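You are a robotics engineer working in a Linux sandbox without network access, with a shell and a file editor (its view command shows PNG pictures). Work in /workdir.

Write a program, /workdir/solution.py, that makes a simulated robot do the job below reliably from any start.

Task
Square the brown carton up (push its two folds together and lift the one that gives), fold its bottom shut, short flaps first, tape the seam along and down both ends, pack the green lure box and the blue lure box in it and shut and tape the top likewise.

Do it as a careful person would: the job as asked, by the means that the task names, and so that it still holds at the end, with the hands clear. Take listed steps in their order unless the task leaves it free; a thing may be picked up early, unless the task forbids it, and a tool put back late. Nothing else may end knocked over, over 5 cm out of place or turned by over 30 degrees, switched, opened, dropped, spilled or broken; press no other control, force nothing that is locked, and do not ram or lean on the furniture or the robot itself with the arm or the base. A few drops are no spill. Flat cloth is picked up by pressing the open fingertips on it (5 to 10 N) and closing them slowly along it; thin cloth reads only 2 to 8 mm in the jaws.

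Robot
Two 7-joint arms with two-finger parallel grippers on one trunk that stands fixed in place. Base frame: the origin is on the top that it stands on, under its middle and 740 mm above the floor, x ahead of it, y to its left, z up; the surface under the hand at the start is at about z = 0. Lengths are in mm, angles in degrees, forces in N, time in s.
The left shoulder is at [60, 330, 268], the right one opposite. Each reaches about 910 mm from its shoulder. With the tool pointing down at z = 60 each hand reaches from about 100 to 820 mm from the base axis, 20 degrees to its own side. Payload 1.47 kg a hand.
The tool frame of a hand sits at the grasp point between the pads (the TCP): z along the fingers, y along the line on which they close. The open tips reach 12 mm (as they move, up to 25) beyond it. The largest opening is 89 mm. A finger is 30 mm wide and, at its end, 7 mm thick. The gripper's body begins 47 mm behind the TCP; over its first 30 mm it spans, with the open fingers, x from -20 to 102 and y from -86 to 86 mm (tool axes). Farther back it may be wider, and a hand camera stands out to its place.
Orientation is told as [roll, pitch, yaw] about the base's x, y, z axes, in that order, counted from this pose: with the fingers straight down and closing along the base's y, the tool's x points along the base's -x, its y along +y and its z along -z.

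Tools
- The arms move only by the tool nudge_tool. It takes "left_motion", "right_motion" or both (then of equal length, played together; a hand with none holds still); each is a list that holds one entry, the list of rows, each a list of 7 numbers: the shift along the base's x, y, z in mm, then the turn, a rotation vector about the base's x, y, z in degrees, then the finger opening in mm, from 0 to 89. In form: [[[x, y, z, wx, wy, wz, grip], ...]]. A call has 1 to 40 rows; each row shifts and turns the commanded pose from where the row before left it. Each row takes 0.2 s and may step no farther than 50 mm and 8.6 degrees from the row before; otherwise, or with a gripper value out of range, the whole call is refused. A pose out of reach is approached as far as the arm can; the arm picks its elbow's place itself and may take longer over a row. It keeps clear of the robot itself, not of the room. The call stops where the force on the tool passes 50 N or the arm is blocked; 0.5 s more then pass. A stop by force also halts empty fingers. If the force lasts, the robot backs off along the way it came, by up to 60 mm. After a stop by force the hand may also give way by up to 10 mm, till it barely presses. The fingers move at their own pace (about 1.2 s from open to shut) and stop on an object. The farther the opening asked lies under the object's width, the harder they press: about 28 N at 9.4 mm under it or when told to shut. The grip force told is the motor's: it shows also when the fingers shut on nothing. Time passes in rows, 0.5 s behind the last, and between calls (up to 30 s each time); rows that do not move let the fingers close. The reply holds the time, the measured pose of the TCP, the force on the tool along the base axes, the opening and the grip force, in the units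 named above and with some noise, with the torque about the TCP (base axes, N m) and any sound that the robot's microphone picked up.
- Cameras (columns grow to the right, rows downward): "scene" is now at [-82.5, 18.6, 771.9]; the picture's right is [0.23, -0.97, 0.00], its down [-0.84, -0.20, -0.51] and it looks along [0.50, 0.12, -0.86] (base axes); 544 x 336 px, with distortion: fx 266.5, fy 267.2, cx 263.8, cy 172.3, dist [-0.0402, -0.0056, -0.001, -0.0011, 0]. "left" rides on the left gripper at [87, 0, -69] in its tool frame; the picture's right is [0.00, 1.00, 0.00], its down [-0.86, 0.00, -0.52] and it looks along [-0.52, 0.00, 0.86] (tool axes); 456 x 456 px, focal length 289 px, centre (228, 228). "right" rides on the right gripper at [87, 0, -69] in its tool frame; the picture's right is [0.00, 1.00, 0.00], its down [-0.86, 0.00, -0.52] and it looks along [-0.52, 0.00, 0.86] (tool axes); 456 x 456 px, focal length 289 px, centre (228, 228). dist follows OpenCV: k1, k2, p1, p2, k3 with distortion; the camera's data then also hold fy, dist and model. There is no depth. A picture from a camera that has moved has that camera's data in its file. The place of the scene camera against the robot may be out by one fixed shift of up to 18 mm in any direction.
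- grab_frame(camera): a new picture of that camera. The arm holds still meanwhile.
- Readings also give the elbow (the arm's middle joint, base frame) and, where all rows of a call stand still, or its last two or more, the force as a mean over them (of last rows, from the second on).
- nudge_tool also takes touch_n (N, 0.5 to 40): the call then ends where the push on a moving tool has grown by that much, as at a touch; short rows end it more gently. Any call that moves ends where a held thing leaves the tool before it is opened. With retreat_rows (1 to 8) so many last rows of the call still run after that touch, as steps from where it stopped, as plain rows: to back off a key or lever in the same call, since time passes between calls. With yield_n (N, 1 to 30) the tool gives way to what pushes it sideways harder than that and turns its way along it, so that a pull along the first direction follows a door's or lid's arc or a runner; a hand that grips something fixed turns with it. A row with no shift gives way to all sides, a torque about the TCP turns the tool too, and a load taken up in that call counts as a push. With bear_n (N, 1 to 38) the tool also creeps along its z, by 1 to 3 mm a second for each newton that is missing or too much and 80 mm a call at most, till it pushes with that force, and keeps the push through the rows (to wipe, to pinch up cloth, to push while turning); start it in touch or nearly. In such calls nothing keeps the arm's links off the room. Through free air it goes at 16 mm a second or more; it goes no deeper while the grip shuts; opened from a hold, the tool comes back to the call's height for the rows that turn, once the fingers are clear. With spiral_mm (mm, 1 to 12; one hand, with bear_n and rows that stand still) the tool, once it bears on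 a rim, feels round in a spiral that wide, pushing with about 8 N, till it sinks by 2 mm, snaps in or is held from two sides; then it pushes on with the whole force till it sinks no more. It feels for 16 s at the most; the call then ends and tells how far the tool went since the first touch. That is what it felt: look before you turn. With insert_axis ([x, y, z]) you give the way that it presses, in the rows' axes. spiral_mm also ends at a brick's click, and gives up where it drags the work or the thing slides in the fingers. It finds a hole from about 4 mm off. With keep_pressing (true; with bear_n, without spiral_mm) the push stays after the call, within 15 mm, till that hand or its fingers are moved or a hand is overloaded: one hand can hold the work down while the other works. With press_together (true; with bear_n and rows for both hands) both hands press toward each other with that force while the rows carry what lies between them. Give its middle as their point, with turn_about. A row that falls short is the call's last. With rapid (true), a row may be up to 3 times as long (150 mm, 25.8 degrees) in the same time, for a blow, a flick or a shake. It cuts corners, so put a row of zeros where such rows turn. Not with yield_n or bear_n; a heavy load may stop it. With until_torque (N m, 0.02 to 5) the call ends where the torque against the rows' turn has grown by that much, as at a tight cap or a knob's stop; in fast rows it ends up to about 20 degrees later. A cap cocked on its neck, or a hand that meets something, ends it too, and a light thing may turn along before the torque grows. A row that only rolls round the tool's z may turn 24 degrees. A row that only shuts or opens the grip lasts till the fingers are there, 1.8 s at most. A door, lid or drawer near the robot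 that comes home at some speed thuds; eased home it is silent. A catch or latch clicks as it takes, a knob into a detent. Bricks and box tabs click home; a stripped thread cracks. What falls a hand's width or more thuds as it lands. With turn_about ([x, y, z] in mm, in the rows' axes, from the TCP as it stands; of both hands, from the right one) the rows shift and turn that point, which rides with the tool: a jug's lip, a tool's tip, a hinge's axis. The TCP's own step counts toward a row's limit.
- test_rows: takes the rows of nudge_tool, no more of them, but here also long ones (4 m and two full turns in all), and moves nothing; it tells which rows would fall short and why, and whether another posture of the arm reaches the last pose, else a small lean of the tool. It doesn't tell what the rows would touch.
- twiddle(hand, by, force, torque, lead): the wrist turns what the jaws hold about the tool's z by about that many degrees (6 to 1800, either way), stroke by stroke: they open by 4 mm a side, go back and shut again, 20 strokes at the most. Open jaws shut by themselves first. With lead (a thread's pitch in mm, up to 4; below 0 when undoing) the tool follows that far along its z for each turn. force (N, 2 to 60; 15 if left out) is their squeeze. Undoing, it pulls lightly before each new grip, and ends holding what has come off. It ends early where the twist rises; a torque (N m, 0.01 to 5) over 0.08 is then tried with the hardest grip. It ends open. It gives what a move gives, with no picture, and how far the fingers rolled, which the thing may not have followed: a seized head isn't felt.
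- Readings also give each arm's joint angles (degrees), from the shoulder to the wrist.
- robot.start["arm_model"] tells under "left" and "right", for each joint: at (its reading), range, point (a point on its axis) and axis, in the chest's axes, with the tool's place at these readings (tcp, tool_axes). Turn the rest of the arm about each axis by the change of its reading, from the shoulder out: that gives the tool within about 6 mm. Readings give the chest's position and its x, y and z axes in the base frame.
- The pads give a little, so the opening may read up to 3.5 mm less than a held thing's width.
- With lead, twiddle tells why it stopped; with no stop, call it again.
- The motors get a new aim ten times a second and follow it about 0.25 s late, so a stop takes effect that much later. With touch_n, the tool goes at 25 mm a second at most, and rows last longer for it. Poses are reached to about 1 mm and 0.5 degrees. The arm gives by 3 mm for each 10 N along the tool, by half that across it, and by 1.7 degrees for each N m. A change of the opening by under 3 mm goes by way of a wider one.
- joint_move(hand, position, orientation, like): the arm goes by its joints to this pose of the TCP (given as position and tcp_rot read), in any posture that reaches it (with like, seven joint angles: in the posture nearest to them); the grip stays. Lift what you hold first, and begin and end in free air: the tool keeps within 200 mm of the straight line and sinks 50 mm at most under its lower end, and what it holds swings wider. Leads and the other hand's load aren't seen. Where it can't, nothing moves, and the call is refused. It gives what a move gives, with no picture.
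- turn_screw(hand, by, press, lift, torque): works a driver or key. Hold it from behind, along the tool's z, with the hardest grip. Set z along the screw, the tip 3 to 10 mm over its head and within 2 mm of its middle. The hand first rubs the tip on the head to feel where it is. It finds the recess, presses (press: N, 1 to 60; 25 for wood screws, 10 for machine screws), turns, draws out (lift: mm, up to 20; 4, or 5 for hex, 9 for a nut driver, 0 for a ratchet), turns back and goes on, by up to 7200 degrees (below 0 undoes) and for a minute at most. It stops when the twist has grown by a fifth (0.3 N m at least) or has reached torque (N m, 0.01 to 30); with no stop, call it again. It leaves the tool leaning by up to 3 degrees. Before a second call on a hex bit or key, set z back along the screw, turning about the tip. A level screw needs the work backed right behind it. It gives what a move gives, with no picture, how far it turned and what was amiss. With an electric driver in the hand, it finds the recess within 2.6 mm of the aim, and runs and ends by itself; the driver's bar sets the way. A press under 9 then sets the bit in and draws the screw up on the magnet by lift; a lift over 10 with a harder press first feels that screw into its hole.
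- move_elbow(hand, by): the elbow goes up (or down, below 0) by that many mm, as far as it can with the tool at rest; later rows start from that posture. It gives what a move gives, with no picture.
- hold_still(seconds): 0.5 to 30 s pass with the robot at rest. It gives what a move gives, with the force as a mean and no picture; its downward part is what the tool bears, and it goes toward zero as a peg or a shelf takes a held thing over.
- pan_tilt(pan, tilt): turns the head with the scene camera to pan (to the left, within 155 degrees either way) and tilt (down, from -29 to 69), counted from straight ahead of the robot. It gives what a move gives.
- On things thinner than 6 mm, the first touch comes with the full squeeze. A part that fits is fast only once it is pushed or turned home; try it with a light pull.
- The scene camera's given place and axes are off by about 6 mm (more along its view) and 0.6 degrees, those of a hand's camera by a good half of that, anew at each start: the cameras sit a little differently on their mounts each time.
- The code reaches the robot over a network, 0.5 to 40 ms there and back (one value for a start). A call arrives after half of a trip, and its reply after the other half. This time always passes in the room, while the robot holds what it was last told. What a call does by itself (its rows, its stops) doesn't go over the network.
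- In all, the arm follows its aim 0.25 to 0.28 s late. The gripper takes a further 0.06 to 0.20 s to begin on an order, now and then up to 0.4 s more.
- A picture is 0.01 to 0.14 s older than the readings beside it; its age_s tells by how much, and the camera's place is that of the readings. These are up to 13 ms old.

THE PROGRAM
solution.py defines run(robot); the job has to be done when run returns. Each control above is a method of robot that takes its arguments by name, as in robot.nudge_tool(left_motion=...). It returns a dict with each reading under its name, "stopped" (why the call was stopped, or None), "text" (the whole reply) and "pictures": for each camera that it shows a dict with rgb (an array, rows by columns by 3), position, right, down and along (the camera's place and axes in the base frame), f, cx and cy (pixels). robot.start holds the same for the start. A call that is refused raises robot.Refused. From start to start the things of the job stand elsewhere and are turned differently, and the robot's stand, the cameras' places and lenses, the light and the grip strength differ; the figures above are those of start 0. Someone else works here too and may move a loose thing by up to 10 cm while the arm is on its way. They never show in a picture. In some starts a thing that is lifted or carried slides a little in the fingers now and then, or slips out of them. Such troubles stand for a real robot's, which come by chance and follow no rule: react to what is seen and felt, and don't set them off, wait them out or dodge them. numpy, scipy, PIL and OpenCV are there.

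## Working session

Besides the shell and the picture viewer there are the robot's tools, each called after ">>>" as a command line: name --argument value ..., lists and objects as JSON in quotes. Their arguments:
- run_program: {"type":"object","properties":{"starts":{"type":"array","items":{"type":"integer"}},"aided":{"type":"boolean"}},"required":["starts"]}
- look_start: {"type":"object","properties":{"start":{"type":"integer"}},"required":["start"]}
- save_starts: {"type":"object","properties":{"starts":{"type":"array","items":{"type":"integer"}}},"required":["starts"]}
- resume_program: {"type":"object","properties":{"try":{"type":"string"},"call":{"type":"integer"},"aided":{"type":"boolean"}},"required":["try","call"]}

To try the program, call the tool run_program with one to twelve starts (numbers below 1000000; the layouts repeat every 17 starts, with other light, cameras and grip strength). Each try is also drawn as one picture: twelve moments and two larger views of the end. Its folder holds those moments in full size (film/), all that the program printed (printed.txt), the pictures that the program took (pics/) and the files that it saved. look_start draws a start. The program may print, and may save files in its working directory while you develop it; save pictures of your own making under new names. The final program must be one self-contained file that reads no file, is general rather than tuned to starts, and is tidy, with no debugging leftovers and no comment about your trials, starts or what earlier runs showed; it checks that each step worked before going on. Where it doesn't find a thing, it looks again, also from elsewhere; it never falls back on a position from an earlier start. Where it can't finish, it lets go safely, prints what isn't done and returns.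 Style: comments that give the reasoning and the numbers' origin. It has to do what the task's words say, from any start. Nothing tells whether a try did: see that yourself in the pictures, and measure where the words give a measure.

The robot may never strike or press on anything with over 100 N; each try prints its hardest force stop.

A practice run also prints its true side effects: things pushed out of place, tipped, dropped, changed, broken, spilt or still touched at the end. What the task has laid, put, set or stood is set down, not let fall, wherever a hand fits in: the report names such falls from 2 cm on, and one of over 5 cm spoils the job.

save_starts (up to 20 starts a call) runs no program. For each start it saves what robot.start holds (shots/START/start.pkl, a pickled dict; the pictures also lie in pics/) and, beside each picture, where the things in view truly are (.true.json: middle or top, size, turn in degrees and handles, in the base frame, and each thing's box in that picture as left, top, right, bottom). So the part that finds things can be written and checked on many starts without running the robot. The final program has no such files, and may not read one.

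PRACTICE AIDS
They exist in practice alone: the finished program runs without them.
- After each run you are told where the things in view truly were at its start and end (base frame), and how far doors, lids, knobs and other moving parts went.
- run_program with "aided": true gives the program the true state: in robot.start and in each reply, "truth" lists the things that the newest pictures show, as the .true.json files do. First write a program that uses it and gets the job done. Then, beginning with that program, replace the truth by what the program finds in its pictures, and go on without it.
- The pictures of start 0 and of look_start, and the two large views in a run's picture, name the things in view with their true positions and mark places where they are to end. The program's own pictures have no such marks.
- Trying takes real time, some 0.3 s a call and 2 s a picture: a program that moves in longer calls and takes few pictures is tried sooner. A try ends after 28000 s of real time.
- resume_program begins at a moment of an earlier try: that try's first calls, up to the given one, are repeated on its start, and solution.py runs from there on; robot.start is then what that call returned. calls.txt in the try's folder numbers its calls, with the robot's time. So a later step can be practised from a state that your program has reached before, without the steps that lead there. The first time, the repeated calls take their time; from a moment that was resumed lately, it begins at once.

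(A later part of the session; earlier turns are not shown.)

>>> run_program --starts '[17,18,19,20,21,22,23,26,27,28,30,31]' --aided true

```text
start 17: the program ran to its end; ended at 10 s after 5 calls; force stops 0; side effects: none; picture: runs/064_start17/film.png
truly, at the start (base frame, mm): green lure box middle [296.0, 145.0, 16.0], turned 12.0 degrees; brown carton inside top [203.0, -73.0, 79.0], turned -3.0 degrees; blue lure box middle [223.0, 287.0, 16.0], turned 149.0 degrees; red sock middle [437.0, 363.0, 22.0]; carton leaflet middle [585.0, -163.0, 133.0], turned -86.0 degrees; blue wiping cloth middle [624.0, 318.0, 21.0]; yellow wiping cloth middle [581.0, 176.0, 22.0]; washing basket middle [622.0, 264.0, 25.0], turned -90.0 degrees; teal t-shirt middle [626.0, -580.0, 39.0]; shirt basket middle [622.0, -576.0, 35.0], turned -90.0 degrees; brown carton back bottom flap middle [350.0, -125.0, 11.0], turned to 0.0 degrees (shut 90.0, open 0.0); brown carton back top flap middle [358.0, 38.0, 11.0], turned to 0.0 degrees (shut 90.0, open 0.0); brown carton back wall middle [354.0, -43.0, 11.0], turned to 178.0 degrees (shut 90.0, open 0.0); red sock middle [420.0, -670.0, 24.0]; red tape gun middle [189.0, -512.0, 29.0], turned 12.0 degrees; brown carton front top flap middle [209.0, 45.0, 2.0], turned to 0.0 degrees (shut 90.0, open 0.0)
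truly, at the end (base frame, mm): green lure box middle [296.0, 145.0, 16.0], turned 12.0 degrees; brown carton inside top [203.0, -73.0, 79.0], turned -3.0 degrees; blue lure box middle [223.0, 287.0, 16.0], turned 149.0 degrees; red tape gun middle [189.0, -512.0, 29.0], turned 12.0 degrees; red sock middle [437.0, 363.0, 22.0]; red sock middle [420.0, -670.0, 24.0]; teal t-shirt middle [626.0, -580.0, 39.0]; shirt basket middle [622.0, -576.0, 35.0], turned -90.0 degrees
truly, parts that move: brown carton back bottom flap turns from 90 (shut) to 0 (open) degrees: 0 at the start, 0 to 0 on the way, 0 at the end; brown carton back top flap turns from 90 (shut) to 0 (open) degrees: 0 at the start, 0 to 0 on the way, 0 at the end; brown carton back wall turns from 90 (shut) to 0 (open) degrees: 178 at the start, 178 to 178 on the way, 178 at the end; brown carton front top flap turns from 90 (shut) to 0 (open) degrees: 0 at the start, 0 to 0 on the way, 0 at the end; brown carton front bottom flap turns from 90 (shut) to 0 (open) degrees: 0 at the start, 0 to 0 on the way, 0 at the end; brown carton left bottom flap turns from 90 (shut) to 0 (open) degrees: 0 at the start, 0 to 0 on the way, 0 at the end; brown carton left wall turns from 90 (shut) to 0 (open) degrees: 2 at the start, 2 to 2 on the way, 2 at the end; brown carton left top flap turns from 90 (shut) to 0 (open) degrees: 0 at the start, 0 to 0 on the way, 0 at the end

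start 18: the program ran to its end; ended at 10 s after 5 calls; force stops 0; side effects: none; picture: runs/064_start18/film.png
truly, at the start (base frame, mm): green lure box middle [79.0, 181.0, 16.0], turned 120.0 degrees; brown carton inside top [190.0, -74.0, 79.0], turned -63.0 degrees; blue lure box middle [270.0, 210.0, 16.0], turned -160.0 degrees; carton leaflet middle [569.0, -143.0, 133.0], turned -90.0 degrees; red sock middle [437.0, 363.0, 22.0]; brown carton right top flap middle [377.0, -186.0, 4.0], turned to -0.0 degrees (shut 90.0, open 0.0); teal t-shirt middle [626.0, -580.0, 39.0]; shirt basket middle [622.0, -576.0, 35.0], turned -90.0 degrees; brown carton back top flap middle [364.0, -153.0, 11.0], turned to 0.0 degrees (shut 90.0, open 0.0); blue wiping cloth middle [624.0, 318.0, 21.0]; brown carton back wall middle [292.0, -190.0, 11.0], turned to 178.0 degrees (shut 90.0, open 0.0); yellow wiping cloth middle [581.0, 176.0, 22.0]; washing basket middle [622.0, 264.0, 25.0], turned -90.0 degrees; brown carton back bottom flap middle [220.0, -227.0, 11.0], turned to 0.0 degrees (shut 90.0, open 0.0); red tape gun middle [214.0, -524.0, 29.0], turned 13.0 degrees; red sock middle [420.0, -670.0, 24.0]
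truly, at the end (base frame, mm): green lure box middle [79.0, 181.0, 16.0], turned 120.0 degrees; brown carton inside top [190.0, -74.0, 79.0], turned -63.0 degrees; blue lure box middle [270.0, 210.0, 16.0], turned -160.0 degrees; red tape gun middle [214.0, -524.0, 29.0], turned 13.0 degrees; red sock middle [437.0, 363.0, 22.0]; red sock middle [420.0, -670.0, 24.0]; brown carton right bottom flap middle [239.0, -257.0, 4.0], turned to -0.0 degrees (shut 90.0, open 0.0); brown carton right wall middle [308.0, -221.0, 4.0], turned to 2.0 degrees (shut 90.0, open 0.0); teal t-shirt middle [626.0, -580.0, 39.0]; brown carton back bottom flap middle [220.0, -227.0, 11.0], turned to 0.0 degrees (shut 90.0, open 0.0); shirt basket middle [622.0, -576.0, 35.0], turned -90.0 degrees; brown carton back wall middle [292.0, -190.0, 11.0], turned to 178.0 degrees (shut 90.0, open 0.0); brown carton right top flap middle [377.0, -186.0, 4.0], turned to -0.0 degrees (shut 90.0, open 0.0)
truly, parts that move: brown carton right top flap turns from 90 (shut) to 0 (open) degrees: -0 at the start, -0 to -0 on the way, -0 at the end; brown carton back top flap turns from 90 (shut) to 0 (open) degrees: 0 at the start, 0 to 0 on the way, 0 at the end; brown carton back wall turns from 90 (shut) to 0 (open) degrees: 178 at the start, 178 to 178 on the way, 178 at the end; brown carton back bottom flap turns from 90 (shut) to 0 (open) degrees: 0 at the start, 0 to 0 on the way, 0 at the end; brown carton front bottom flap turns from 90 (shut) to 0 (open) degrees: 0 at the start, 0 to 0 on the way, 0 at the end; brown carton left bottom flap turns from 90 (shut) to 0 (open) degrees: 0 at the start, 0 to 0 on the way, 0 at the end; brown carton left wall turns from 90 (shut) to 0 (open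) degrees: 2 at the start, 2 to 2 on the way, 2 at the end; brown carton front top flap turns from 90 (shut) to 0 (open) degrees: 0 at the start, 0 to 0 on the way, 0 at the end

start 19: the program ran to its end; ended at 8 s after 4 calls; force stops 0; side effects: none; picture: runs/064_start19/film.png
truly, at the start (base frame, mm): green lure box middle [273.0, 93.0, 16.0], turned -157.0 degrees; brown carton inside top [87.0, -77.0, 79.0], turned -90.0 degrees; blue lure box middle [276.0, 251.0, 16.0], turned -31.0 degrees; yellow wiping cloth middle [581.0, 176.0, 22.0]; red sock middle [437.0, 363.0, 22.0]; washing basket middle [622.0, 264.0, 25.0], turned -90.0 degrees; carton leaflet middle [620.0, -151.0, 133.0], turned -90.0 degrees; blue wiping cloth middle [623.0, 319.0, 21.0]; brown carton back top flap middle [206.0, -227.0, 11.0], turned to 0.0 degrees (shut 90.0, open 0.0); brown carton front top flap middle [206.0, -77.0, 2.0], turned to 0.0 degrees (shut 90.0, open 0.0); brown carton left top flap middle [202.0, -42.0, 8.0], turned to 0.0 degrees (shut 90.0, open 0.0); brown carton back wall middle [125.0, -227.0, 11.0], turned to 178.0 degrees (shut 90.0, open 0.0); brown carton left wall middle [125.0, -42.0, 8.0], turned to 2.0 degrees (shut 90.0, open 0.0)
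truly, at the end (base frame, mm): green lure box middle [273.0, 93.0, 16.0], turned -157.0 degrees; brown carton inside top [87.0, -77.0, 79.0], turned -90.0 degrees; blue lure box middle [276.0, 251.0, 16.0], turned -31.0 degrees; red sock middle [437.0, 363.0, 22.0]; red tape gun middle [175.0, -491.0, 29.0], turned 10.0 degrees; red sock middle [421.0, -670.0, 24.0]; brown carton right top flap middle [202.0, -262.0, 4.0], turned to -0.0 degrees (shut 90.0, open 0.0); teal t-shirt middle [626.0, -579.0, 39.0]; brown carton back top flap middle [206.0, -227.0, 11.0], turned to 0.0 degrees (shut 90.0, open 0.0); shirt basket middle [622.0, -576.0, 35.0], turned -90.0 degrees
truly, parts that move: brown carton back top flap turns from 90 (shut) to 0 (open) degrees: 0 at the start, 0 to 0 on the way, 0 at the end; brown carton front top flap turns from 90 (shut) to 0 (open) degrees: 0 at the start, 0 to 0 on the way, 0 at the end; brown carton left top flap turns from 90 (shut) to 0 (open) degrees: 0 at the start, 0 to 0 on the way, 0 at the end; brown carton back wall turns from 90 (shut) to 0 (open) degrees: 178 at the start, 178 to 178 on the way, 178 at the end; brown carton left wall turns from 90 (shut) to 0 (open) degrees: 2 at the start, 2 to 2 on the way, 2 at the end; brown carton right top flap turns from 90 (shut) to 0 (open) degrees: -0 at the start, -0 to -0 on the way, -0 at the end

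start 20: the program ran to its end; ended at 8 s after 4 calls; force stops 0; side effects: none; picture: runs/064_start20/film.png
truly, at the start (base frame, mm): green lure box middle [201.0, 44.0, 16.0], turned -157.0 degrees; brown carton inside top [87.0, -140.0, 79.0], turned -102.0 degrees; blue lure box middle [188.0, 212.0, 16.0], turned 109.0 degrees; carton leaflet middle [550.0, -220.0, 133.0], turned -93.0 degrees; yellow wiping cloth middle [581.0, 126.0, 22.0]; brown carton front top flap middle [203.0, -165.0, 2.0], turned to 0.0 degrees (shut 90.0, open 0.0); red sock middle [437.0, 313.0, 22.0]; brown carton left top flap middle [206.0, -130.0, 8.0], turned to 0.0 degrees (shut 90.0, open 0.0); brown carton back top flap middle [172.0, -312.0, 11.0], turned to 0.0 degrees (shut 90.0, open 0.0); washing basket middle [622.0, 214.0, 25.0], turned -90.0 degrees; brown carton left wall middle [130.0, -114.0, 8.0], turned to 2.0 degrees (shut 90.0, open 0.0); blue wiping cloth middle [623.0, 269.0, 21.0]; brown carton back wall middle [92.0, -295.0, 11.0], turned to 178.0 degrees (shut 90.0, open 0.0); red tape gun middle [239.0, -555.0, 29.0], turned 17.0 degrees
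truly, at the end (base frame, mm): green lure box middle [201.0, 44.0, 16.0], turned -157.0 degrees; brown carton inside top [87.0, -140.0, 79.0], turned -102.0 degrees; blue lure box middle [188.0, 212.0, 16.0], turned 109.0 degrees; red tape gun middle [239.0, -555.0, 29.0], turned 17.0 degrees; red sock middle [437.0, 313.0, 22.0]; red sock middle [421.0, -720.0, 24.0]; brown carton back top flap middle [172.0, -312.0, 11.0], turned to 0.0 degrees (shut 90.0, open 0.0); carton leaflet middle [550.0, -220.0, 133.0], turned -93.0 degrees; teal t-shirt middle [626.0, -629.0, 39.0]
truly, parts that move: brown carton front top flap turns from 90 (shut) to 0 (open) degrees: 0 at the start, 0 to 0 on the way, 0 at the end; brown carton left top flap turns from 90 (shut) to 0 (open) degrees: 0 at the start, 0 to 0 on the way, 0 at the end; brown carton back top flap turns from 90 (shut) to 0 (open) degrees: 0 at the start, 0 to 0 on the way, 0 at the end; brown carton left wall turns from 90 (shut) to 0 (open) degrees: 2 at the start, 2 to 2 on the way, 2 at the end; brown carton back wall turns from 90 (shut) to 0 (open) degrees: 178 at the start, 178 to 178 on the way, 178 at the end

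start 21: the program ran to its end; ended at 8 s after 4 calls; force stops 0; side effects: none; picture: runs/064_start21/film.png
truly, at the start (base frame, mm): green lure box middle [215.0, 125.0, 16.0], turned -12.0 degrees; brown carton inside top [177.0, -76.0, 79.0], turned -80.0 degrees; blue lure box middle [106.0, 224.0, 16.0], turned 7.0 degrees; carton leaflet middle [551.0, -158.0, 133.0], turned -83.0 degrees; red sock middle [437.0, 363.0, 22.0]; brown carton front top flap middle [294.0, -56.0, 2.0], turned to 0.0 degrees (shut 90.0, open 0.0); brown carton left top flap middle [284.0, -22.0, 8.0], turned to 0.0 degrees (shut 90.0, open 0.0); yellow wiping cloth middle [581.0, 176.0, 22.0]; brown carton back top flap middle [319.0, -203.0, 11.0], turned to 0.0 degrees (shut 90.0, open 0.0); brown carton left wall middle [208.0, -35.0, 8.0], turned to 2.0 degrees (shut 90.0, open 0.0); washing basket middle [622.0, 264.0, 25.0], turned -90.0 degrees; blue wiping cloth middle [623.0, 319.0, 21.0]; brown carton back wall middle [239.0, -217.0, 11.0], turned to 178.0 degrees (shut 90.0, open 0.0); brown carton left bottom flap middle [131.0, -48.0, 8.0], turned to 0.0 degrees (shut 90.0, open 0.0); brown carton front bottom flap middle [133.0, -83.0, 2.0], turned to 0.0 degrees (shut 90.0, open 0.0); brown carton back bottom flap middle [159.0, -231.0, 11.0], turned to 0.0 degrees (shut 90.0, open 0.0)
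truly, at the end (base frame, mm): green lure box middle [215.0, 125.0, 16.0], turned -12.0 degrees; brown carton inside top [177.0, -76.0, 79.0], turned -80.0 degrees; blue lure box middle [106.0, 224.0, 16.0], turned 7.0 degrees; red tape gun middle [222.0, -504.0, 29.0], turned 16.0 degrees; red sock middle [437.0, 363.0, 22.0]; red sock middle [421.0, -670.0, 24.0]; brown carton right top flap middle [321.0, -239.0, 4.0], turned to -0.0 degrees (shut 90.0, open 0.0); brown carton right wall middle [245.0, -252.0, 4.0], turned to 2.0 degrees (shut 90.0, open 0.0); teal t-shirt middle [626.0, -579.0, 39.0]; brown carton back top flap middle [319.0, -203.0, 11.0], turned to 0.0 degrees (shut 90.0, open 0.0); brown carton back wall middle [239.0, -217.0, 11.0], turned to 178.0 degrees (shut 90.0, open 0.0); brown carton right bottom flap middle [169.0, -265.0, 4.0], turned to -0.0 degrees (shut 90.0, open 0.0); shirt basket middle [622.0, -576.0, 35.0], turned -90.0 degrees
truly, parts that move: brown carton front top flap turns from 90 (shut) to 0 (open) degrees: 0 at the start, 0 to 0 on the way, 0 at the end; brown carton left top flap turns from 90 (shut) to 0 (open) degrees: 0 at the start, 0 to 0 on the way, 0 at the end; brown carton back top flap turns from 90 (shut) to 0 (open) degrees: 0 at the start, 0 to 0 on the way, 0 at the end; brown carton left wall turns from 90 (shut) to 0 (open) degrees: 2 at the start, 2 to 2 on the way, 2 at the end; brown carton back wall turns from 90 (shut) to 0 (open) degrees: 178 at the start, 178 to 178 on the way, 178 at the end; brown carton left bottom flap turns from 90 (shut) to 0 (open) degrees: 0 at the start, 0 to 0 on the way, 0 at the end; brown carton front bottom flap turns from 90 (shut) to 0 (open) degrees: 0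 at the start, 0 to 0 on the way, 0 at the end; brown carton back bottom flap turns from 90 (shut) to 0 (open) degrees: 0 at the start, 0 to 0 on the way, 0 at the end

start 22: the program ran to its end; ended at 8 s after 4 calls; force stops 0; side effects: none; picture: runs/064_start22/film.png
truly, at the start (base frame, mm): green lure box middle [280.0, 98.0, 16.0], turned 86.0 degrees; brown carton inside top [87.0, -77.0, 79.0], turned -90.0 degrees; blue lure box middle [240.0, 286.0, 16.0], turned -128.0 degrees; carton leaflet middle [620.0, -151.0, 133.0], turned -90.0 degrees; red sock middle [437.0, 363.0, 22.0]; yellow wiping cloth middle [581.0, 176.0, 22.0]; brown carton front top flap middle [206.0, -77.0, 2.0], turned to 0.0 degrees (shut 90.0, open 0.0); brown carton left top flap middle [202.0, -42.0, 8.0], turned to 0.0 degrees (shut 90.0, open 0.0); brown carton back top flap middle [206.0, -227.0, 11.0], turned to 0.0 degrees (shut 90.0, open 0.0); washing basket middle [622.0, 264.0, 25.0], turned -90.0 degrees; blue wiping cloth middle [624.0, 318.0, 21.0]; brown carton left wall middle [124.0, -42.0, 8.0], turned to 2.0 degrees (shut 90.0, open 0.0); brown carton back wall middle [124.0, -227.0, 11.0], turned to 178.0 degrees (shut 90.0, open 0.0); brown carton left bottom flap middle [47.0, -42.0, 8.0], turned to 0.0 degrees (shut 90.0, open 0.0)
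truly, at the end (base frame, mm): green lure box middle [280.0, 98.0, 16.0], turned 86.0 degrees; brown carton inside top [87.0, -77.0, 79.0], turned -90.0 degrees; blue lure box middle [240.0, 286.0, 16.0], turned -128.0 degrees; red sock middle [437.0, 363.0, 22.0]; red tape gun middle [175.0, -491.0, 29.0], turned 10.0 degrees; red sock middle [420.0, -670.0, 24.0]; brown carton right top flap middle [202.0, -262.0, 4.0], turned to -0.0 degrees (shut 90.0, open 0.0); teal t-shirt middle [626.0, -580.0, 39.0]; brown carton back top flap middle [206.0, -227.0, 11.0], turned to 0.0 degrees (shut 90.0, open 0.0); shirt basket middle [622.0, -576.0, 35.0], turned -90.0 degrees
truly, parts that move: brown carton front top flap turns from 90 (shut) to 0 (open) degrees: 0 at the start, 0 to 0 on the way, 0 at the end; brown carton left top flap turns from 90 (shut) to 0 (open) degrees: 0 at the start, 0 to 0 on the way, 0 at the end; brown carton back top flap turns from 90 (shut) to 0 (open) degrees: 0 at the start, 0 to 0 on the way, 0 at the end; brown carton left wall turns from 90 (shut) to 0 (open) degrees: 2 at the start, 2 to 2 on the way, 2 at the end; brown carton back wall turns from 90 (shut) to 0 (open) degrees: 178 at the start, 178 to 178 on the way, 178 at the end; brown carton left bottom flap turns from 90 (shut) to 0 (open) degrees: 0 at the start, 0 to 0 on the way, 0 at the end; brown carton right top flap turns from 90 (shut) to 0 (open) degrees: -0 at the start, -0 to -0 on the way, -0 at the end

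start 23: the program ran to its end; ended at 9 s after 4 calls; force stops 0; side effects: none; picture: runs/064_start23/film.png
truly, at the start (base frame, mm): green lure box middle [229.0, 78.0, 16.0], turned -177.0 degrees; brown carton inside top [194.0, -87.0, 79.0], turned -88.0 degrees; blue lure box middle [218.0, 293.0, 16.0], turned -147.0 degrees; carton leaflet middle [576.0, -157.0, 133.0], turned -81.0 degrees; red sock middle [437.0, 363.0, 22.0]; yellow wiping cloth middle [581.0, 176.0, 22.0]; washing basket middle [622.0, 264.0, 25.0], turned -90.0 degrees; blue wiping cloth middle [624.0, 318.0, 21.0]; brown carton back top flap middle [318.0, -232.0, 11.0], turned to 0.0 degrees (shut 90.0, open 0.0); brown carton front top flap middle [312.0, -82.0, 2.0], turned to 0.0 degrees (shut 90.0, open 0.0); brown carton left top flap middle [307.0, -47.0, 8.0], turned to 0.0 degrees (shut 90.0, open 0.0); brown carton back wall middle [237.0, -236.0, 11.0], turned to 178.0 degrees (shut 90.0, open 0.0); brown carton left wall middle [229.0, -51.0, 8.0], turned to 2.0 degrees (shut 90.0, open 0.0); brown carton back bottom flap middle [156.0, -239.0, 11.0], turned to 0.0 degrees (shut 90.0, open 0.0); brown carton front bottom flap middle [149.0, -89.0, 2.0], turned to 0.0 degrees (shut 90.0, open 0.0); brown carton left bottom flap middle [152.0, -54.0, 8.0], turned to 0.0 degrees (shut 90.0, open 0.0)
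truly, at the end (base frame, mm): green lure box middle [229.0, 78.0, 16.0], turned -177.0 degrees; brown carton inside top [194.0, -87.0, 79.0], turned -88.0 degrees; blue lure box middle [218.0, 293.0, 16.0], turned -147.0 degrees; red tape gun middle [183.0, -488.0, 29.0], turned -12.0 degrees; red sock middle [437.0, 363.0, 22.0]; red sock middle [420.0, -670.0, 24.0]; brown carton right top flap middle [316.0, -267.0, 4.0], turned to -0.0 degrees (shut 90.0, open 0.0); brown carton right wall middle [239.0, -271.0, 4.0], turned to 2.0 degrees (shut 90.0, open 0.0); brown carton back top flap middle [318.0, -232.0, 11.0], turned to 0.0 degrees (shut 90.0, open 0.0); brown carton back wall middle [237.0, -236.0, 11.0], turned to 178.0 degrees (shut 90.0, open 0.0); teal t-shirt middle [626.0, -580.0, 39.0]; brown carton right bottom flap middle [161.0, -274.0, 4.0], turned to -0.0 degrees (shut 90.0, open 0.0); shirt basket middle [622.0, -576.0, 35.0], turned -90.0 degrees
truly, parts that move: brown carton back top flap turns from 90 (shut) to 0 (open) degrees: 0 at the start, 0 to 0 on the way, 0 at the end; brown carton front top flap turns from 90 (shut) to 0 (open) degrees: 0 at the start, 0 to 0 on the way, 0 at the end; brown carton left top flap turns from 90 (shut) to 0 (open) degrees: 0 at the start, 0 to 0 on the way, 0 at the end; brown carton back wall turns from 90 (shut) to 0 (open) degrees: 178 at the start, 178 to 178 on the way, 178 at the end; brown carton left wall turns from 90 (shut) to 0 (open) degrees: 2 at the start, 2 to 2 on the way, 2 at the end; brown carton back bottom flap turns from 90 (shut) to 0 (open) degrees: 0 at the start, 0 to 0 on the way, 0 at the end; brown carton front bottom flap turns from 90 (shut) to 0 (open) degrees: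 0 at the start, 0 to 0 on the way, 0 at the end; brown carton left bottom flap turns from 90 (shut) to 0 (open) degrees: 0 at the start, 0 to 0 on the way, 0 at the end

start 26: the program ran to its end; ended at 8 s after 4 calls; force stops 0; side effects: none; picture: runs/064_start26/film.png
truly, at the start (base frame, mm): green lure box middle [262.0, 151.0, 16.0], turned 1.0 degrees; brown carton inside top [112.0, -154.0, 79.0], turned -100.0 degrees; blue lure box middle [255.0, 330.0, 16.0], turned -124.0 degrees; carton leaflet middle [574.0, -167.0, 133.0], turned -93.0 degrees; red sock middle [437.0, 363.0, 22.0]; yellow wiping cloth middle [581.0, 176.0, 22.0]; brown carton left top flap middle [231.0, -140.0, 8.0], turned to 0.0 degrees (shut 90.0, open 0.0); brown carton front top flap middle [228.0, -175.0, 2.0], turned to 0.0 degrees (shut 90.0, open 0.0); washing basket middle [622.0, 264.0, 25.0], turned -90.0 degrees; blue wiping cloth middle [623.0, 319.0, 21.0]; brown carton left wall middle [154.0, -126.0, 8.0], turned to 2.0 degrees (shut 90.0, open 0.0); brown carton back top flap middle [202.0, -323.0, 11.0], turned to 0.0 degrees (shut 90.0, open 0.0); brown carton left bottom flap middle [78.0, -112.0, 8.0], turned to 0.0 degrees (shut 90.0, open 0.0); brown carton back wall middle [122.0, -308.0, 11.0], turned to 178.0 degrees (shut 90.0, open 0.0); brown carton front bottom flap middle [68.0, -146.0, 2.0], turned to 0.0 degrees (shut 90.0, open 0.0)
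truly, at the end (base frame, mm): green lure box middle [262.0, 151.0, 16.0], turned 1.0 degrees; brown carton inside top [112.0, -154.0, 79.0], turned -100.0 degrees; blue lure box middle [255.0, 330.0, 16.0], turned -124.0 degrees; red tape gun middle [195.0, -517.0, 29.0], turned -6.0 degrees; red sock middle [437.0, 363.0, 22.0]; red sock middle [421.0, -670.0, 24.0]; brown carton back top flap middle [202.0, -323.0, 11.0], turned to 0.0 degrees (shut 90.0, open 0.0); teal t-shirt middle [626.0, -579.0, 39.0]; brown carton back wall middle [122.0, -308.0, 11.0], turned to 178.0 degrees (shut 90.0, open 0.0); shirt basket middle [622.0, -576.0, 35.0], turned -90.0 degrees
truly, parts that move: brown carton left top flap turns from 90 (shut) to 0 (open) degrees: 0 at the start, 0 to 0 on the way, 0 at the end; brown carton front top flap turns from 90 (shut) to 0 (open) degrees: 0 at the start, 0 to 0 on the way, 0 at the end; brown carton left wall turns from 90 (shut) to 0 (open) degrees: 2 at the start, 2 to 2 on the way, 2 at the end; brown carton back top flap turns from 90 (shut) to 0 (open) degrees: 0 at the start, 0 to 0 on the way, 0 at the end; brown carton left bottom flap turns from 90 (shut) to 0 (open) degrees: 0 at the start, 0 to 0 on the way, 0 at the end; brown carton back wall turns from 90 (shut) to 0 (open) degrees: 178 at the start, 178 to 178 on the way, 178 at the end; brown carton front bottom flap turns from 90 (shut) to 0 (open) degrees: 0 at the start, 0 to 0 on the way, 0 at the end

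start 27: the program ran to its end; ended at 10 s after 5 calls; force stops 0; side effects: none; picture: runs/064_start27/film.png
truly, at the start (base frame, mm): green lure box middle [239.0, 184.0, 16.0], turned 12.0 degrees; brown carton inside top [93.0, -15.0, 79.0], turned -86.0 degrees; blue lure box middle [215.0, 334.0, 16.0], turned 152.0 degrees; carton leaflet middle [584.0, -113.0, 133.0], turned -91.0 degrees; teal t-shirt middle [626.0, -530.0, 39.0]; shirt basket middle [622.0, -526.0, 35.0], turned -90.0 degrees; red sock middle [420.0, -620.0, 24.0]; red tape gun middle [187.0, -471.0, 29.0], turned 7.0 degrees; brown carton back top flap middle [221.0, -156.0, 11.0], turned to 0.0 degrees (shut 90.0, open 0.0)
truly, at the end (base frame, mm): green lure box middle [239.0, 184.0, 16.0], turned 12.0 degrees; brown carton inside top [93.0, -15.0, 79.0], turned -86.0 degrees; blue lure box middle [215.0, 334.0, 16.0], turned 152.0 degrees; red sock middle [437.0, 413.0, 22.0]; red tape gun middle [187.0, -471.0, 29.0], turned 7.0 degrees; red sock middle [420.0, -620.0, 24.0]; teal t-shirt middle [626.0, -530.0, 39.0]; shirt basket middle [622.0, -526.0, 35.0], turned -90.0 degrees
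truly, parts that move: brown carton back top flap turns from 90 (shut) to 0 (open) degrees: 0 at the start, 0 to 0 on the way, 0 at the end; brown carton front top flap turns from 90 (shut) to 0 (open) degrees: 0 at the start, 0 to 0 on the way, 0 at the end; brown carton left top flap turns from 90 (shut) to 0 (open) degrees: 0 at the start, 0 to 0 on the way, 0 at the end; brown carton back wall turns from 90 (shut) to 0 (open) degrees: 178 at the start, 178 to 178 on the way, 178 at the end; brown carton left wall turns from 90 (shut) to 0 (open) degrees: 2 at the start, 2 to 2 on the way, 2 at the end; brown carton back bottom flap turns from 90 (shut) to 0 (open) degrees: 0 at the start, 0 to 0 on the way, 0 at the end; brown carton front bottom flap turns from 90 (shut) to 0 (open) degrees: 0 at the start, 0 to 0 on the way, 0 at the end; brown carton left bottom flap turns from 90 (shut) to 0 (open) degrees: 0 at the start, 0 to 0 on the way, 0 at the end

start 28: the program ran to its end; ended at 8 s after 4 calls; force stops 0; side effects: none; picture: runs/064_start28/film.png
truly, at the start (base frame, mm): green lure box middle [227.0, 159.0, 16.0], turned 157.0 degrees; brown carton inside top [112.0, -88.0, 79.0], turned -114.0 degrees; blue lure box middle [273.0, 327.0, 16.0], turned 38.0 degrees; carton leaflet middle [565.0, -162.0, 133.0], turned -87.0 degrees; red sock middle [437.0, 363.0, 22.0]; blue wiping cloth middle [624.0, 318.0, 21.0]; yellow wiping cloth middle [581.0, 176.0, 22.0]; washing basket middle [622.0, 264.0, 25.0], turned -90.0 degrees; brown carton left top flap middle [231.0, -103.0, 8.0], turned to 0.0 degrees (shut 90.0, open 0.0); brown carton front top flap middle [220.0, -136.0, 2.0], turned to 0.0 degrees (shut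 90.0, open 0.0); brown carton left wall middle [160.0, -71.0, 8.0], turned to 2.0 degrees (shut 90.0, open 0.0); brown carton back top flap middle [159.0, -273.0, 11.0], turned to 0.0 degrees (shut 90.0, open 0.0); brown carton left bottom flap middle [90.0, -40.0, 8.0], turned to 0.0 degrees (shut 90.0, open 0.0)
truly, at the end (base frame, mm): green lure box middle [227.0, 159.0, 16.0], turned 157.0 degrees; brown carton inside top [112.0, -88.0, 79.0], turned -114.0 degrees; blue lure box middle [273.0, 327.0, 16.0], turned 38.0 degrees; red tape gun middle [270.0, -489.0, 29.0], turned 11.0 degrees; red sock middle [437.0, 363.0, 22.0]; red sock middle [420.0, -670.0, 24.0]; teal t-shirt middle [626.0, -580.0, 39.0]; brown carton right top flap middle [142.0, -304.0, 4.0], turned to -0.0 degrees (shut 90.0, open 0.0); brown carton back top flap middle [159.0, -273.0, 11.0], turned to 0.0 degrees (shut 90.0, open 0.0); shirt basket middle [622.0, -576.0, 35.0], turned -90.0 degrees
truly, parts that move: brown carton left top flap turns from 90 (shut) to 0 (open) degrees: 0 at the start, 0 to 0 on the way, 0 at the end; brown carton front top flap turns from 90 (shut) to 0 (open) degrees: 0 at the start, 0 to 0 on the way, 0 at the end; brown carton left wall turns from 90 (shut) to 0 (open) degrees: 2 at the start, 2 to 2 on the way, 2 at the end; brown carton back top flap turns from 90 (shut) to 0 (open) degrees: 0 at the start, 0 to 0 on the way, 0 at the end; brown carton left bottom flap turns from 90 (shut) to 0 (open) degrees: 0 at the start, 0 to 0 on the way, 0 at the end; brown carton right top flap turns from 90 (shut) to 0 (open) degrees: -0 at the start, -0 to -0 on the way, -0 at the end

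start 30: the program ran to its end; ended at 9 s after 4 calls; force stops 0; side effects: none; picture: runs/064_start30/film.png
truly, at the start (base frame, mm): green lure box middle [299.0, 163.0, 16.0], turned 111.0 degrees; brown carton inside top [121.0, -77.0, 79.0], turned -73.0 degrees; blue lure box middle [111.0, 149.0, 16.0], turned -171.0 degrees; red sock middle [437.0, 313.0, 22.0]; blue wiping cloth middle [624.0, 268.0, 21.0]; washing basket middle [622.0, 214.0, 25.0], turned -90.0 degrees; yellow wiping cloth middle [581.0, 126.0, 22.0]; carton leaflet middle [583.0, -216.0, 133.0], turned -82.0 degrees; brown carton back top flap middle [279.0, -184.0, 11.0], turned to 0.0 degrees (shut 90.0, open 0.0); brown carton front top flap middle [234.0, -41.0, 2.0], turned to 0.0 degrees (shut 90.0, open 0.0); brown carton left top flap middle [220.0, -9.0, 8.0], turned to 0.0 degrees (shut 90.0, open 0.0); brown carton back wall middle [202.0, -209.0, 11.0], turned to 178.0 degrees (shut 90.0, open 0.0); brown carton left wall middle [146.0, -32.0, 8.0], turned to 2.0 degrees (shut 90.0, open 0.0); brown carton back bottom flap middle [124.0, -233.0, 11.0], turned to 0.0 degrees (shut 90.0, open 0.0); brown carton front bottom flap middle [79.0, -90.0, 2.0], turned to 0.0 degrees (shut 90.0, open 0.0); brown carton left bottom flap middle [72.0, -55.0, 8.0], turned to 0.0 degrees (shut 90.0, open 0.0)
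truly, at the end (base frame, mm): green lure box middle [299.0, 163.0, 16.0], turned 111.0 degrees; brown carton inside top [121.0, -77.0, 79.0], turned -73.0 degrees; blue lure box middle [111.0, 149.0, 16.0], turned -171.0 degrees; red tape gun middle [206.0, -563.0, 29.0], turned 33.0 degrees; red sock middle [437.0, 313.0, 22.0]; red sock middle [420.0, -720.0, 24.0]; brown carton right top flap middle [286.0, -219.0, 4.0], turned to -0.0 degrees (shut 90.0, open 0.0); brown carton right wall middle [212.0, -242.0, 4.0], turned to 2.0 degrees (shut 90.0, open 0.0); carton leaflet middle [583.0, -216.0, 133.0], turned -82.0 degrees; teal t-shirt middle [626.0, -630.0, 39.0]; brown carton back top flap middle [279.0, -184.0, 11.0], turned to 0.0 degrees (shut 90.0, open 0.0)
truly, parts that move: brown carton back top flap turns from 90 (shut) to 0 (open) degrees: 0 at the start, 0 to 0 on the way, 0 at the end; brown carton front top flap turns from 90 (shut) to 0 (open) degrees: 0 at the start, 0 to 0 on the way, 0 at the end; brown carton left top flap turns from 90 (shut) to 0 (open) degrees: 0 at the start, 0 to 0 on the way, 0 at the end; brown carton back wall turns from 90 (shut) to 0 (open) degrees: 178 at the start, 178 to 178 on the way, 178 at the end; brown carton left wall turns from 90 (shut) to 0 (open) degrees: 2 at the start, 2 to 2 on the way, 2 at the end; brown carton back bottom flap turns from 90 (shut) to 0 (open) degrees: 0 at the start, 0 to 0 on the way, 0 at the end; brown carton front bottom flap turns from 90 (shut) to 0 (open) degrees: 0 at the start, 0 to 0 on the way, 0 at the end; brown carton left bottom flap turns from 90 (shut) to 0 (open) degrees: 0 at the start, 0 to 0 on the way, 0 at the end

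start 31: the program ran to its end; ended at 8 s after 4 calls; force stops 0; side effects: none; picture: runs/064_start31/film.png
truly, at the start (base frame, mm): green lure box middle [220.0, 101.0, 16.0], turned -159.0 degrees; brown carton inside top [92.0, -118.0, 79.0], turned -103.0 degrees; blue lure box middle [291.0, 314.0, 16.0], turned -31.0 degrees; carton leaflet middle [589.0, -160.0, 133.0], turned -94.0 degrees; yellow wiping cloth middle [581.0, 176.0, 22.0]; red sock middle [437.0, 363.0, 22.0]; washing basket middle [622.0, 264.0, 25.0], turned -90.0 degrees; blue wiping cloth middle [624.0, 318.0, 21.0]; brown carton left top flap middle [211.0, -110.0, 8.0], turned to 0.0 degrees (shut 90.0, open 0.0); brown carton front top flap middle [207.0, -145.0, 2.0], turned to 0.0 degrees (shut 90.0, open 0.0); brown carton left wall middle [136.0, -92.0, 8.0], turned to 2.0 degrees (shut 90.0, open 0.0); brown carton back top flap middle [174.0, -291.0, 11.0], turned to 0.0 degrees (shut 90.0, open 0.0)
truly, at the end (base frame, mm): green lure box middle [220.0, 101.0, 16.0], turned -159.0 degrees; brown carton inside top [92.0, -118.0, 79.0], turned -103.0 degrees; blue lure box middle [291.0, 314.0, 16.0], turned -31.0 degrees; red tape gun middle [199.0, -486.0, 29.0], turned -13.0 degrees; red sock middle [437.0, 363.0, 22.0]; red sock middle [420.0, -670.0, 24.0]; brown carton back top flap middle [174.0, -291.0, 11.0], turned to 0.0 degrees (shut 90.0, open 0.0); teal t-shirt middle [626.0, -580.0, 39.0]; shirt basket middle [622.0, -576.0, 35.0], turned -90.0 degrees
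truly, parts that move: brown carton left top flap turns from 90 (shut) to 0 (open) degrees: 0 at the start, 0 to 0 on the way, 0 at the end; brown carton front top flap turns from 90 (shut) to 0 (open) degrees: 0 at the start, 0 to 0 on the way, 0 at the end; brown carton left wall turns from 90 (shut) to 0 (open) degrees: 2 at the start, 2 to 2 on the way, 2 at the end; brown carton back top flap turns from 90 (shut) to 0 (open) degrees: 0 at the start, 0 to 0 on the way, 0 at the end
```

```bash
cd /workdir; tail -40 runs/064_start19/log.txt; ls runs/064_start19; tail -20 runs/064_start19/printed.txt
```

```text
===== 0 look over the bench call 0
#1 1s pan_t   
#2 5s joint L [301 445 331] F[-0.3  0.9 -0.1] w88.9 q[ 32 -56 -33 133 -27  96   7]   
#3 8s joint R [ 344 -478  344] F[ 0.   0.4 -0.2] w88.6 q[ 14 -37 -29 126 -16  87  -8]   
    self.gun_home = self.eyes.gun()     origin, forward = self.seek('gun', View.find_gun, .65, RIGHT)     score, *found = find(self.picture(camera, ignoring))     view = View(rig.call('grab_frame', camera=camera)['pictures'][camera])     log(f"#{_N[0]} {r['time_s']:.0f}s pic",k['camera'],_brief()) KeyError: 'time_s' 
Traceback
calls.txt
film
film.png
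frame_004.pkl
log.txt
pics
printed.txt
solution.py
```

```bash
cd /workdir; cat dev/harness.py; cat dev/b; wc src/*
```

```text
_log=open('log.txt','w')
np.set_printoptions(precision=1,suppress=True,linewidth=220)
def log(*a):
    _log.write(' '.join(f'{v:.1f}' if isinstance(v,float) else str(v) for v in a)+'\n'); _log.flush()
_N=[0];_STEP=[0];_T={}
_call=Rig.call
def _brief():
    out=[]
    for n,t in _T.items():
        if 'brown carton ' in n and 'now' in t:
            if 'left wall' in n or 'right wall' in n or (abs(t['now'])<4 and 'flap' in n): continue
            out.append(''.join(w[0] for w in n.replace('brown carton ','').split())+f":{t['now']}")
        elif n=='brown carton' or 'lure' in n or 'gun' in n: out.append(f"{n[:5]}@{[int(v) for v in t['centre']]}y{t['yaw']:.0f}t{t.get('tilt',0):.0f}".replace(' ',''))
    return ' '.join(sorted(out))
def _logged(self,control,**k):
    n=len(self.sounds); r=_call(self,control,**k); _N[0]+=1
    if control=='grab_frame':
        import pickle
        _T.clear(); _T.update({t['name']:t for t in r.get('truth',[])})
        pickle.dump(dict(camera=k['camera'],pic=r['pictures'][k['camera']],last={a:b for a,b in self.last.items() if a not in('pictures','text')},step=_STEP[0],things=dict(self.things),load=dict(self.load),cal=(_JOB[0].eyes.correction,_JOB[0].eyes.bench)),open(f'frame_{_N[0]:03d}.pkl','wb'))
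        log(f"#{_N[0]} {r['time_s']:.0f}s pic",k['camera'],_brief())
    else:
        hs=[h for h in HANDS if h+'_motion' in k or k.get('hand')==h]
        log(f"#{_N[0]} {r['time_s']:.0f}s",control[:5],*[f"{h[0].upper()} {np.round(self.measured(h)[0]).astype(int)} F{self.force(h)} w{self.width(h)}"+(f" g{self.last[h+'_grip_force']:.0f}" if self.opening[h]==0 else '')+(f" q{self.posture(h).astype(int)}" if control=='joint_move' else '') for h in hs],
            {a:b for a,b in k.items() if a in('touch_n','bear_n')} or '',*self.sounds[n:],'' if not r['stopped'] else 'STOP '+r['stopped'][11:75], '')
        if 'out of reach' in r['text']: log('   !!',[l for l in r['text'].split('\n') if 'out of reach' in l],self.posture(LEFT),self.posture(RIGHT))
    return r
Rig.call=_logged
def _f(v):
    if isinstance(v,(tuple,list)): return '('+' '.join(_f(x) for x in v)+')'
    if isinstance(v,np.ndarray): return f'y{yaw_of(v):.1f}' if v.shape==(3,) and abs(np.linalg.norm(v)-1)<1e-6 else ''.join(str(int(x)) for x in v) if v.dtype==bool else str(v) if v.ndim==1 else '..'
    return f'{v:.2f}' if isinstance(v,(float,np.floating)) else str(v)
def _spy(cls,name):
    f=getattr(cls,name)
    def g(*a,**k):
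        r=f(*a,**k); log('   >',name,*[x for x in a[1:2] if isinstance(x,str)],_f(r)); return r
    setattr(cls,name,g)
for _n in('find_lying','find_standing','find_lure','find_gun'): _spy(View,_n)
for _n in('taped','lure_below','holds_lure','held_gun'): _spy(Eyes,_n)
for _n in('plan_lure','parking_place','drag_lure'): _spy(Job,_n)
_JOB=[None]; _init=Job.__init__; _steps=Job.steps
def _i(self,robot): _init(self,robot); _JOB[0]=self
Job.__init__=_i
def _wrap(i,name,f):
    def g():
        import traceback
        log('=====',i,name,'call',_N[0]); _STEP[0]=i
        try: f(); after(_JOB[0],i)
        except Trouble as t:
            log('TROUBLE',t,[f.line[:60] for f in traceback.extract_tb(t.__traceback__)[1:3]]); _JOB[0].rig.call('grab_frame',camera='scene'); raise
    return name,g
def _s(self):
    if FIRST: prepare(self)
    return [_wrap(i,*s) for i,s in enumerate(_steps(self)) if FIRST<=i<=LAST]
Job.steps=_s
def after(job,i): pass
_run=run
def run(robot):
    import pickle,traceback
    if 'arm_model' not in robot.start or 'chest position' not in robot.start:
        d=pickle.load(open('/workdir/shots/7/start.pkl','rb'))
        for k in('arm_model','chest position'): robot.start.setdefault(k,d[k])
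    _N[0]=CALL0
    try: _run(robot); log('===== end call',_N[0])
    except Exception:
        log(*[l for l in traceback.format_exc().split('\n') if '~~' not in l and '^^' not in l and 'File' not in l][-7:]); log('Traceback')
def prepare(job):
    import pickle,glob
    d=pickle.load(open([f for f in sorted(glob.glob(f'/workdir/runs/{FROM}/frame_*.pkl')) if int(f[-7:-4])<=CALL0][-1],'rb'))
    job.eyes.correction,job.eyes.bench=d['cal']; job.rig.things=d['things']; job.gun_home=GUN_STATION
    for h in HANDS:
        if job.rig.last[h+'_grip_force']>10: job.rig.opening[h]=0
#!/bin/bash
# b first last call0 [extra files]: build solution.py (FROM=run for resumes)
cd /workdir; f=$1; l=$2; c=$3; shift 3
( cat src/a_geom.py src/b_arm.py src/c_eyes.py src/d_job.py src/e_run.py dev/harness.py; for x in "$@"; do cat dev/$x; done; echo "FIRST,LAST,CALL0,FROM=$f,$l,$c,'$FROM'" ) > solution.py; python3 -m py_compile solution.py && echo ok
  226  1322  8929 src/a_geom.py
  310  2130 17858 src/b_arm.py
  443  3229 25968 src/c_eyes.py
  744  4789 39518 src/d_job.py
   18    66   607 src/e_run.py
 1741 11536 92880 total
```

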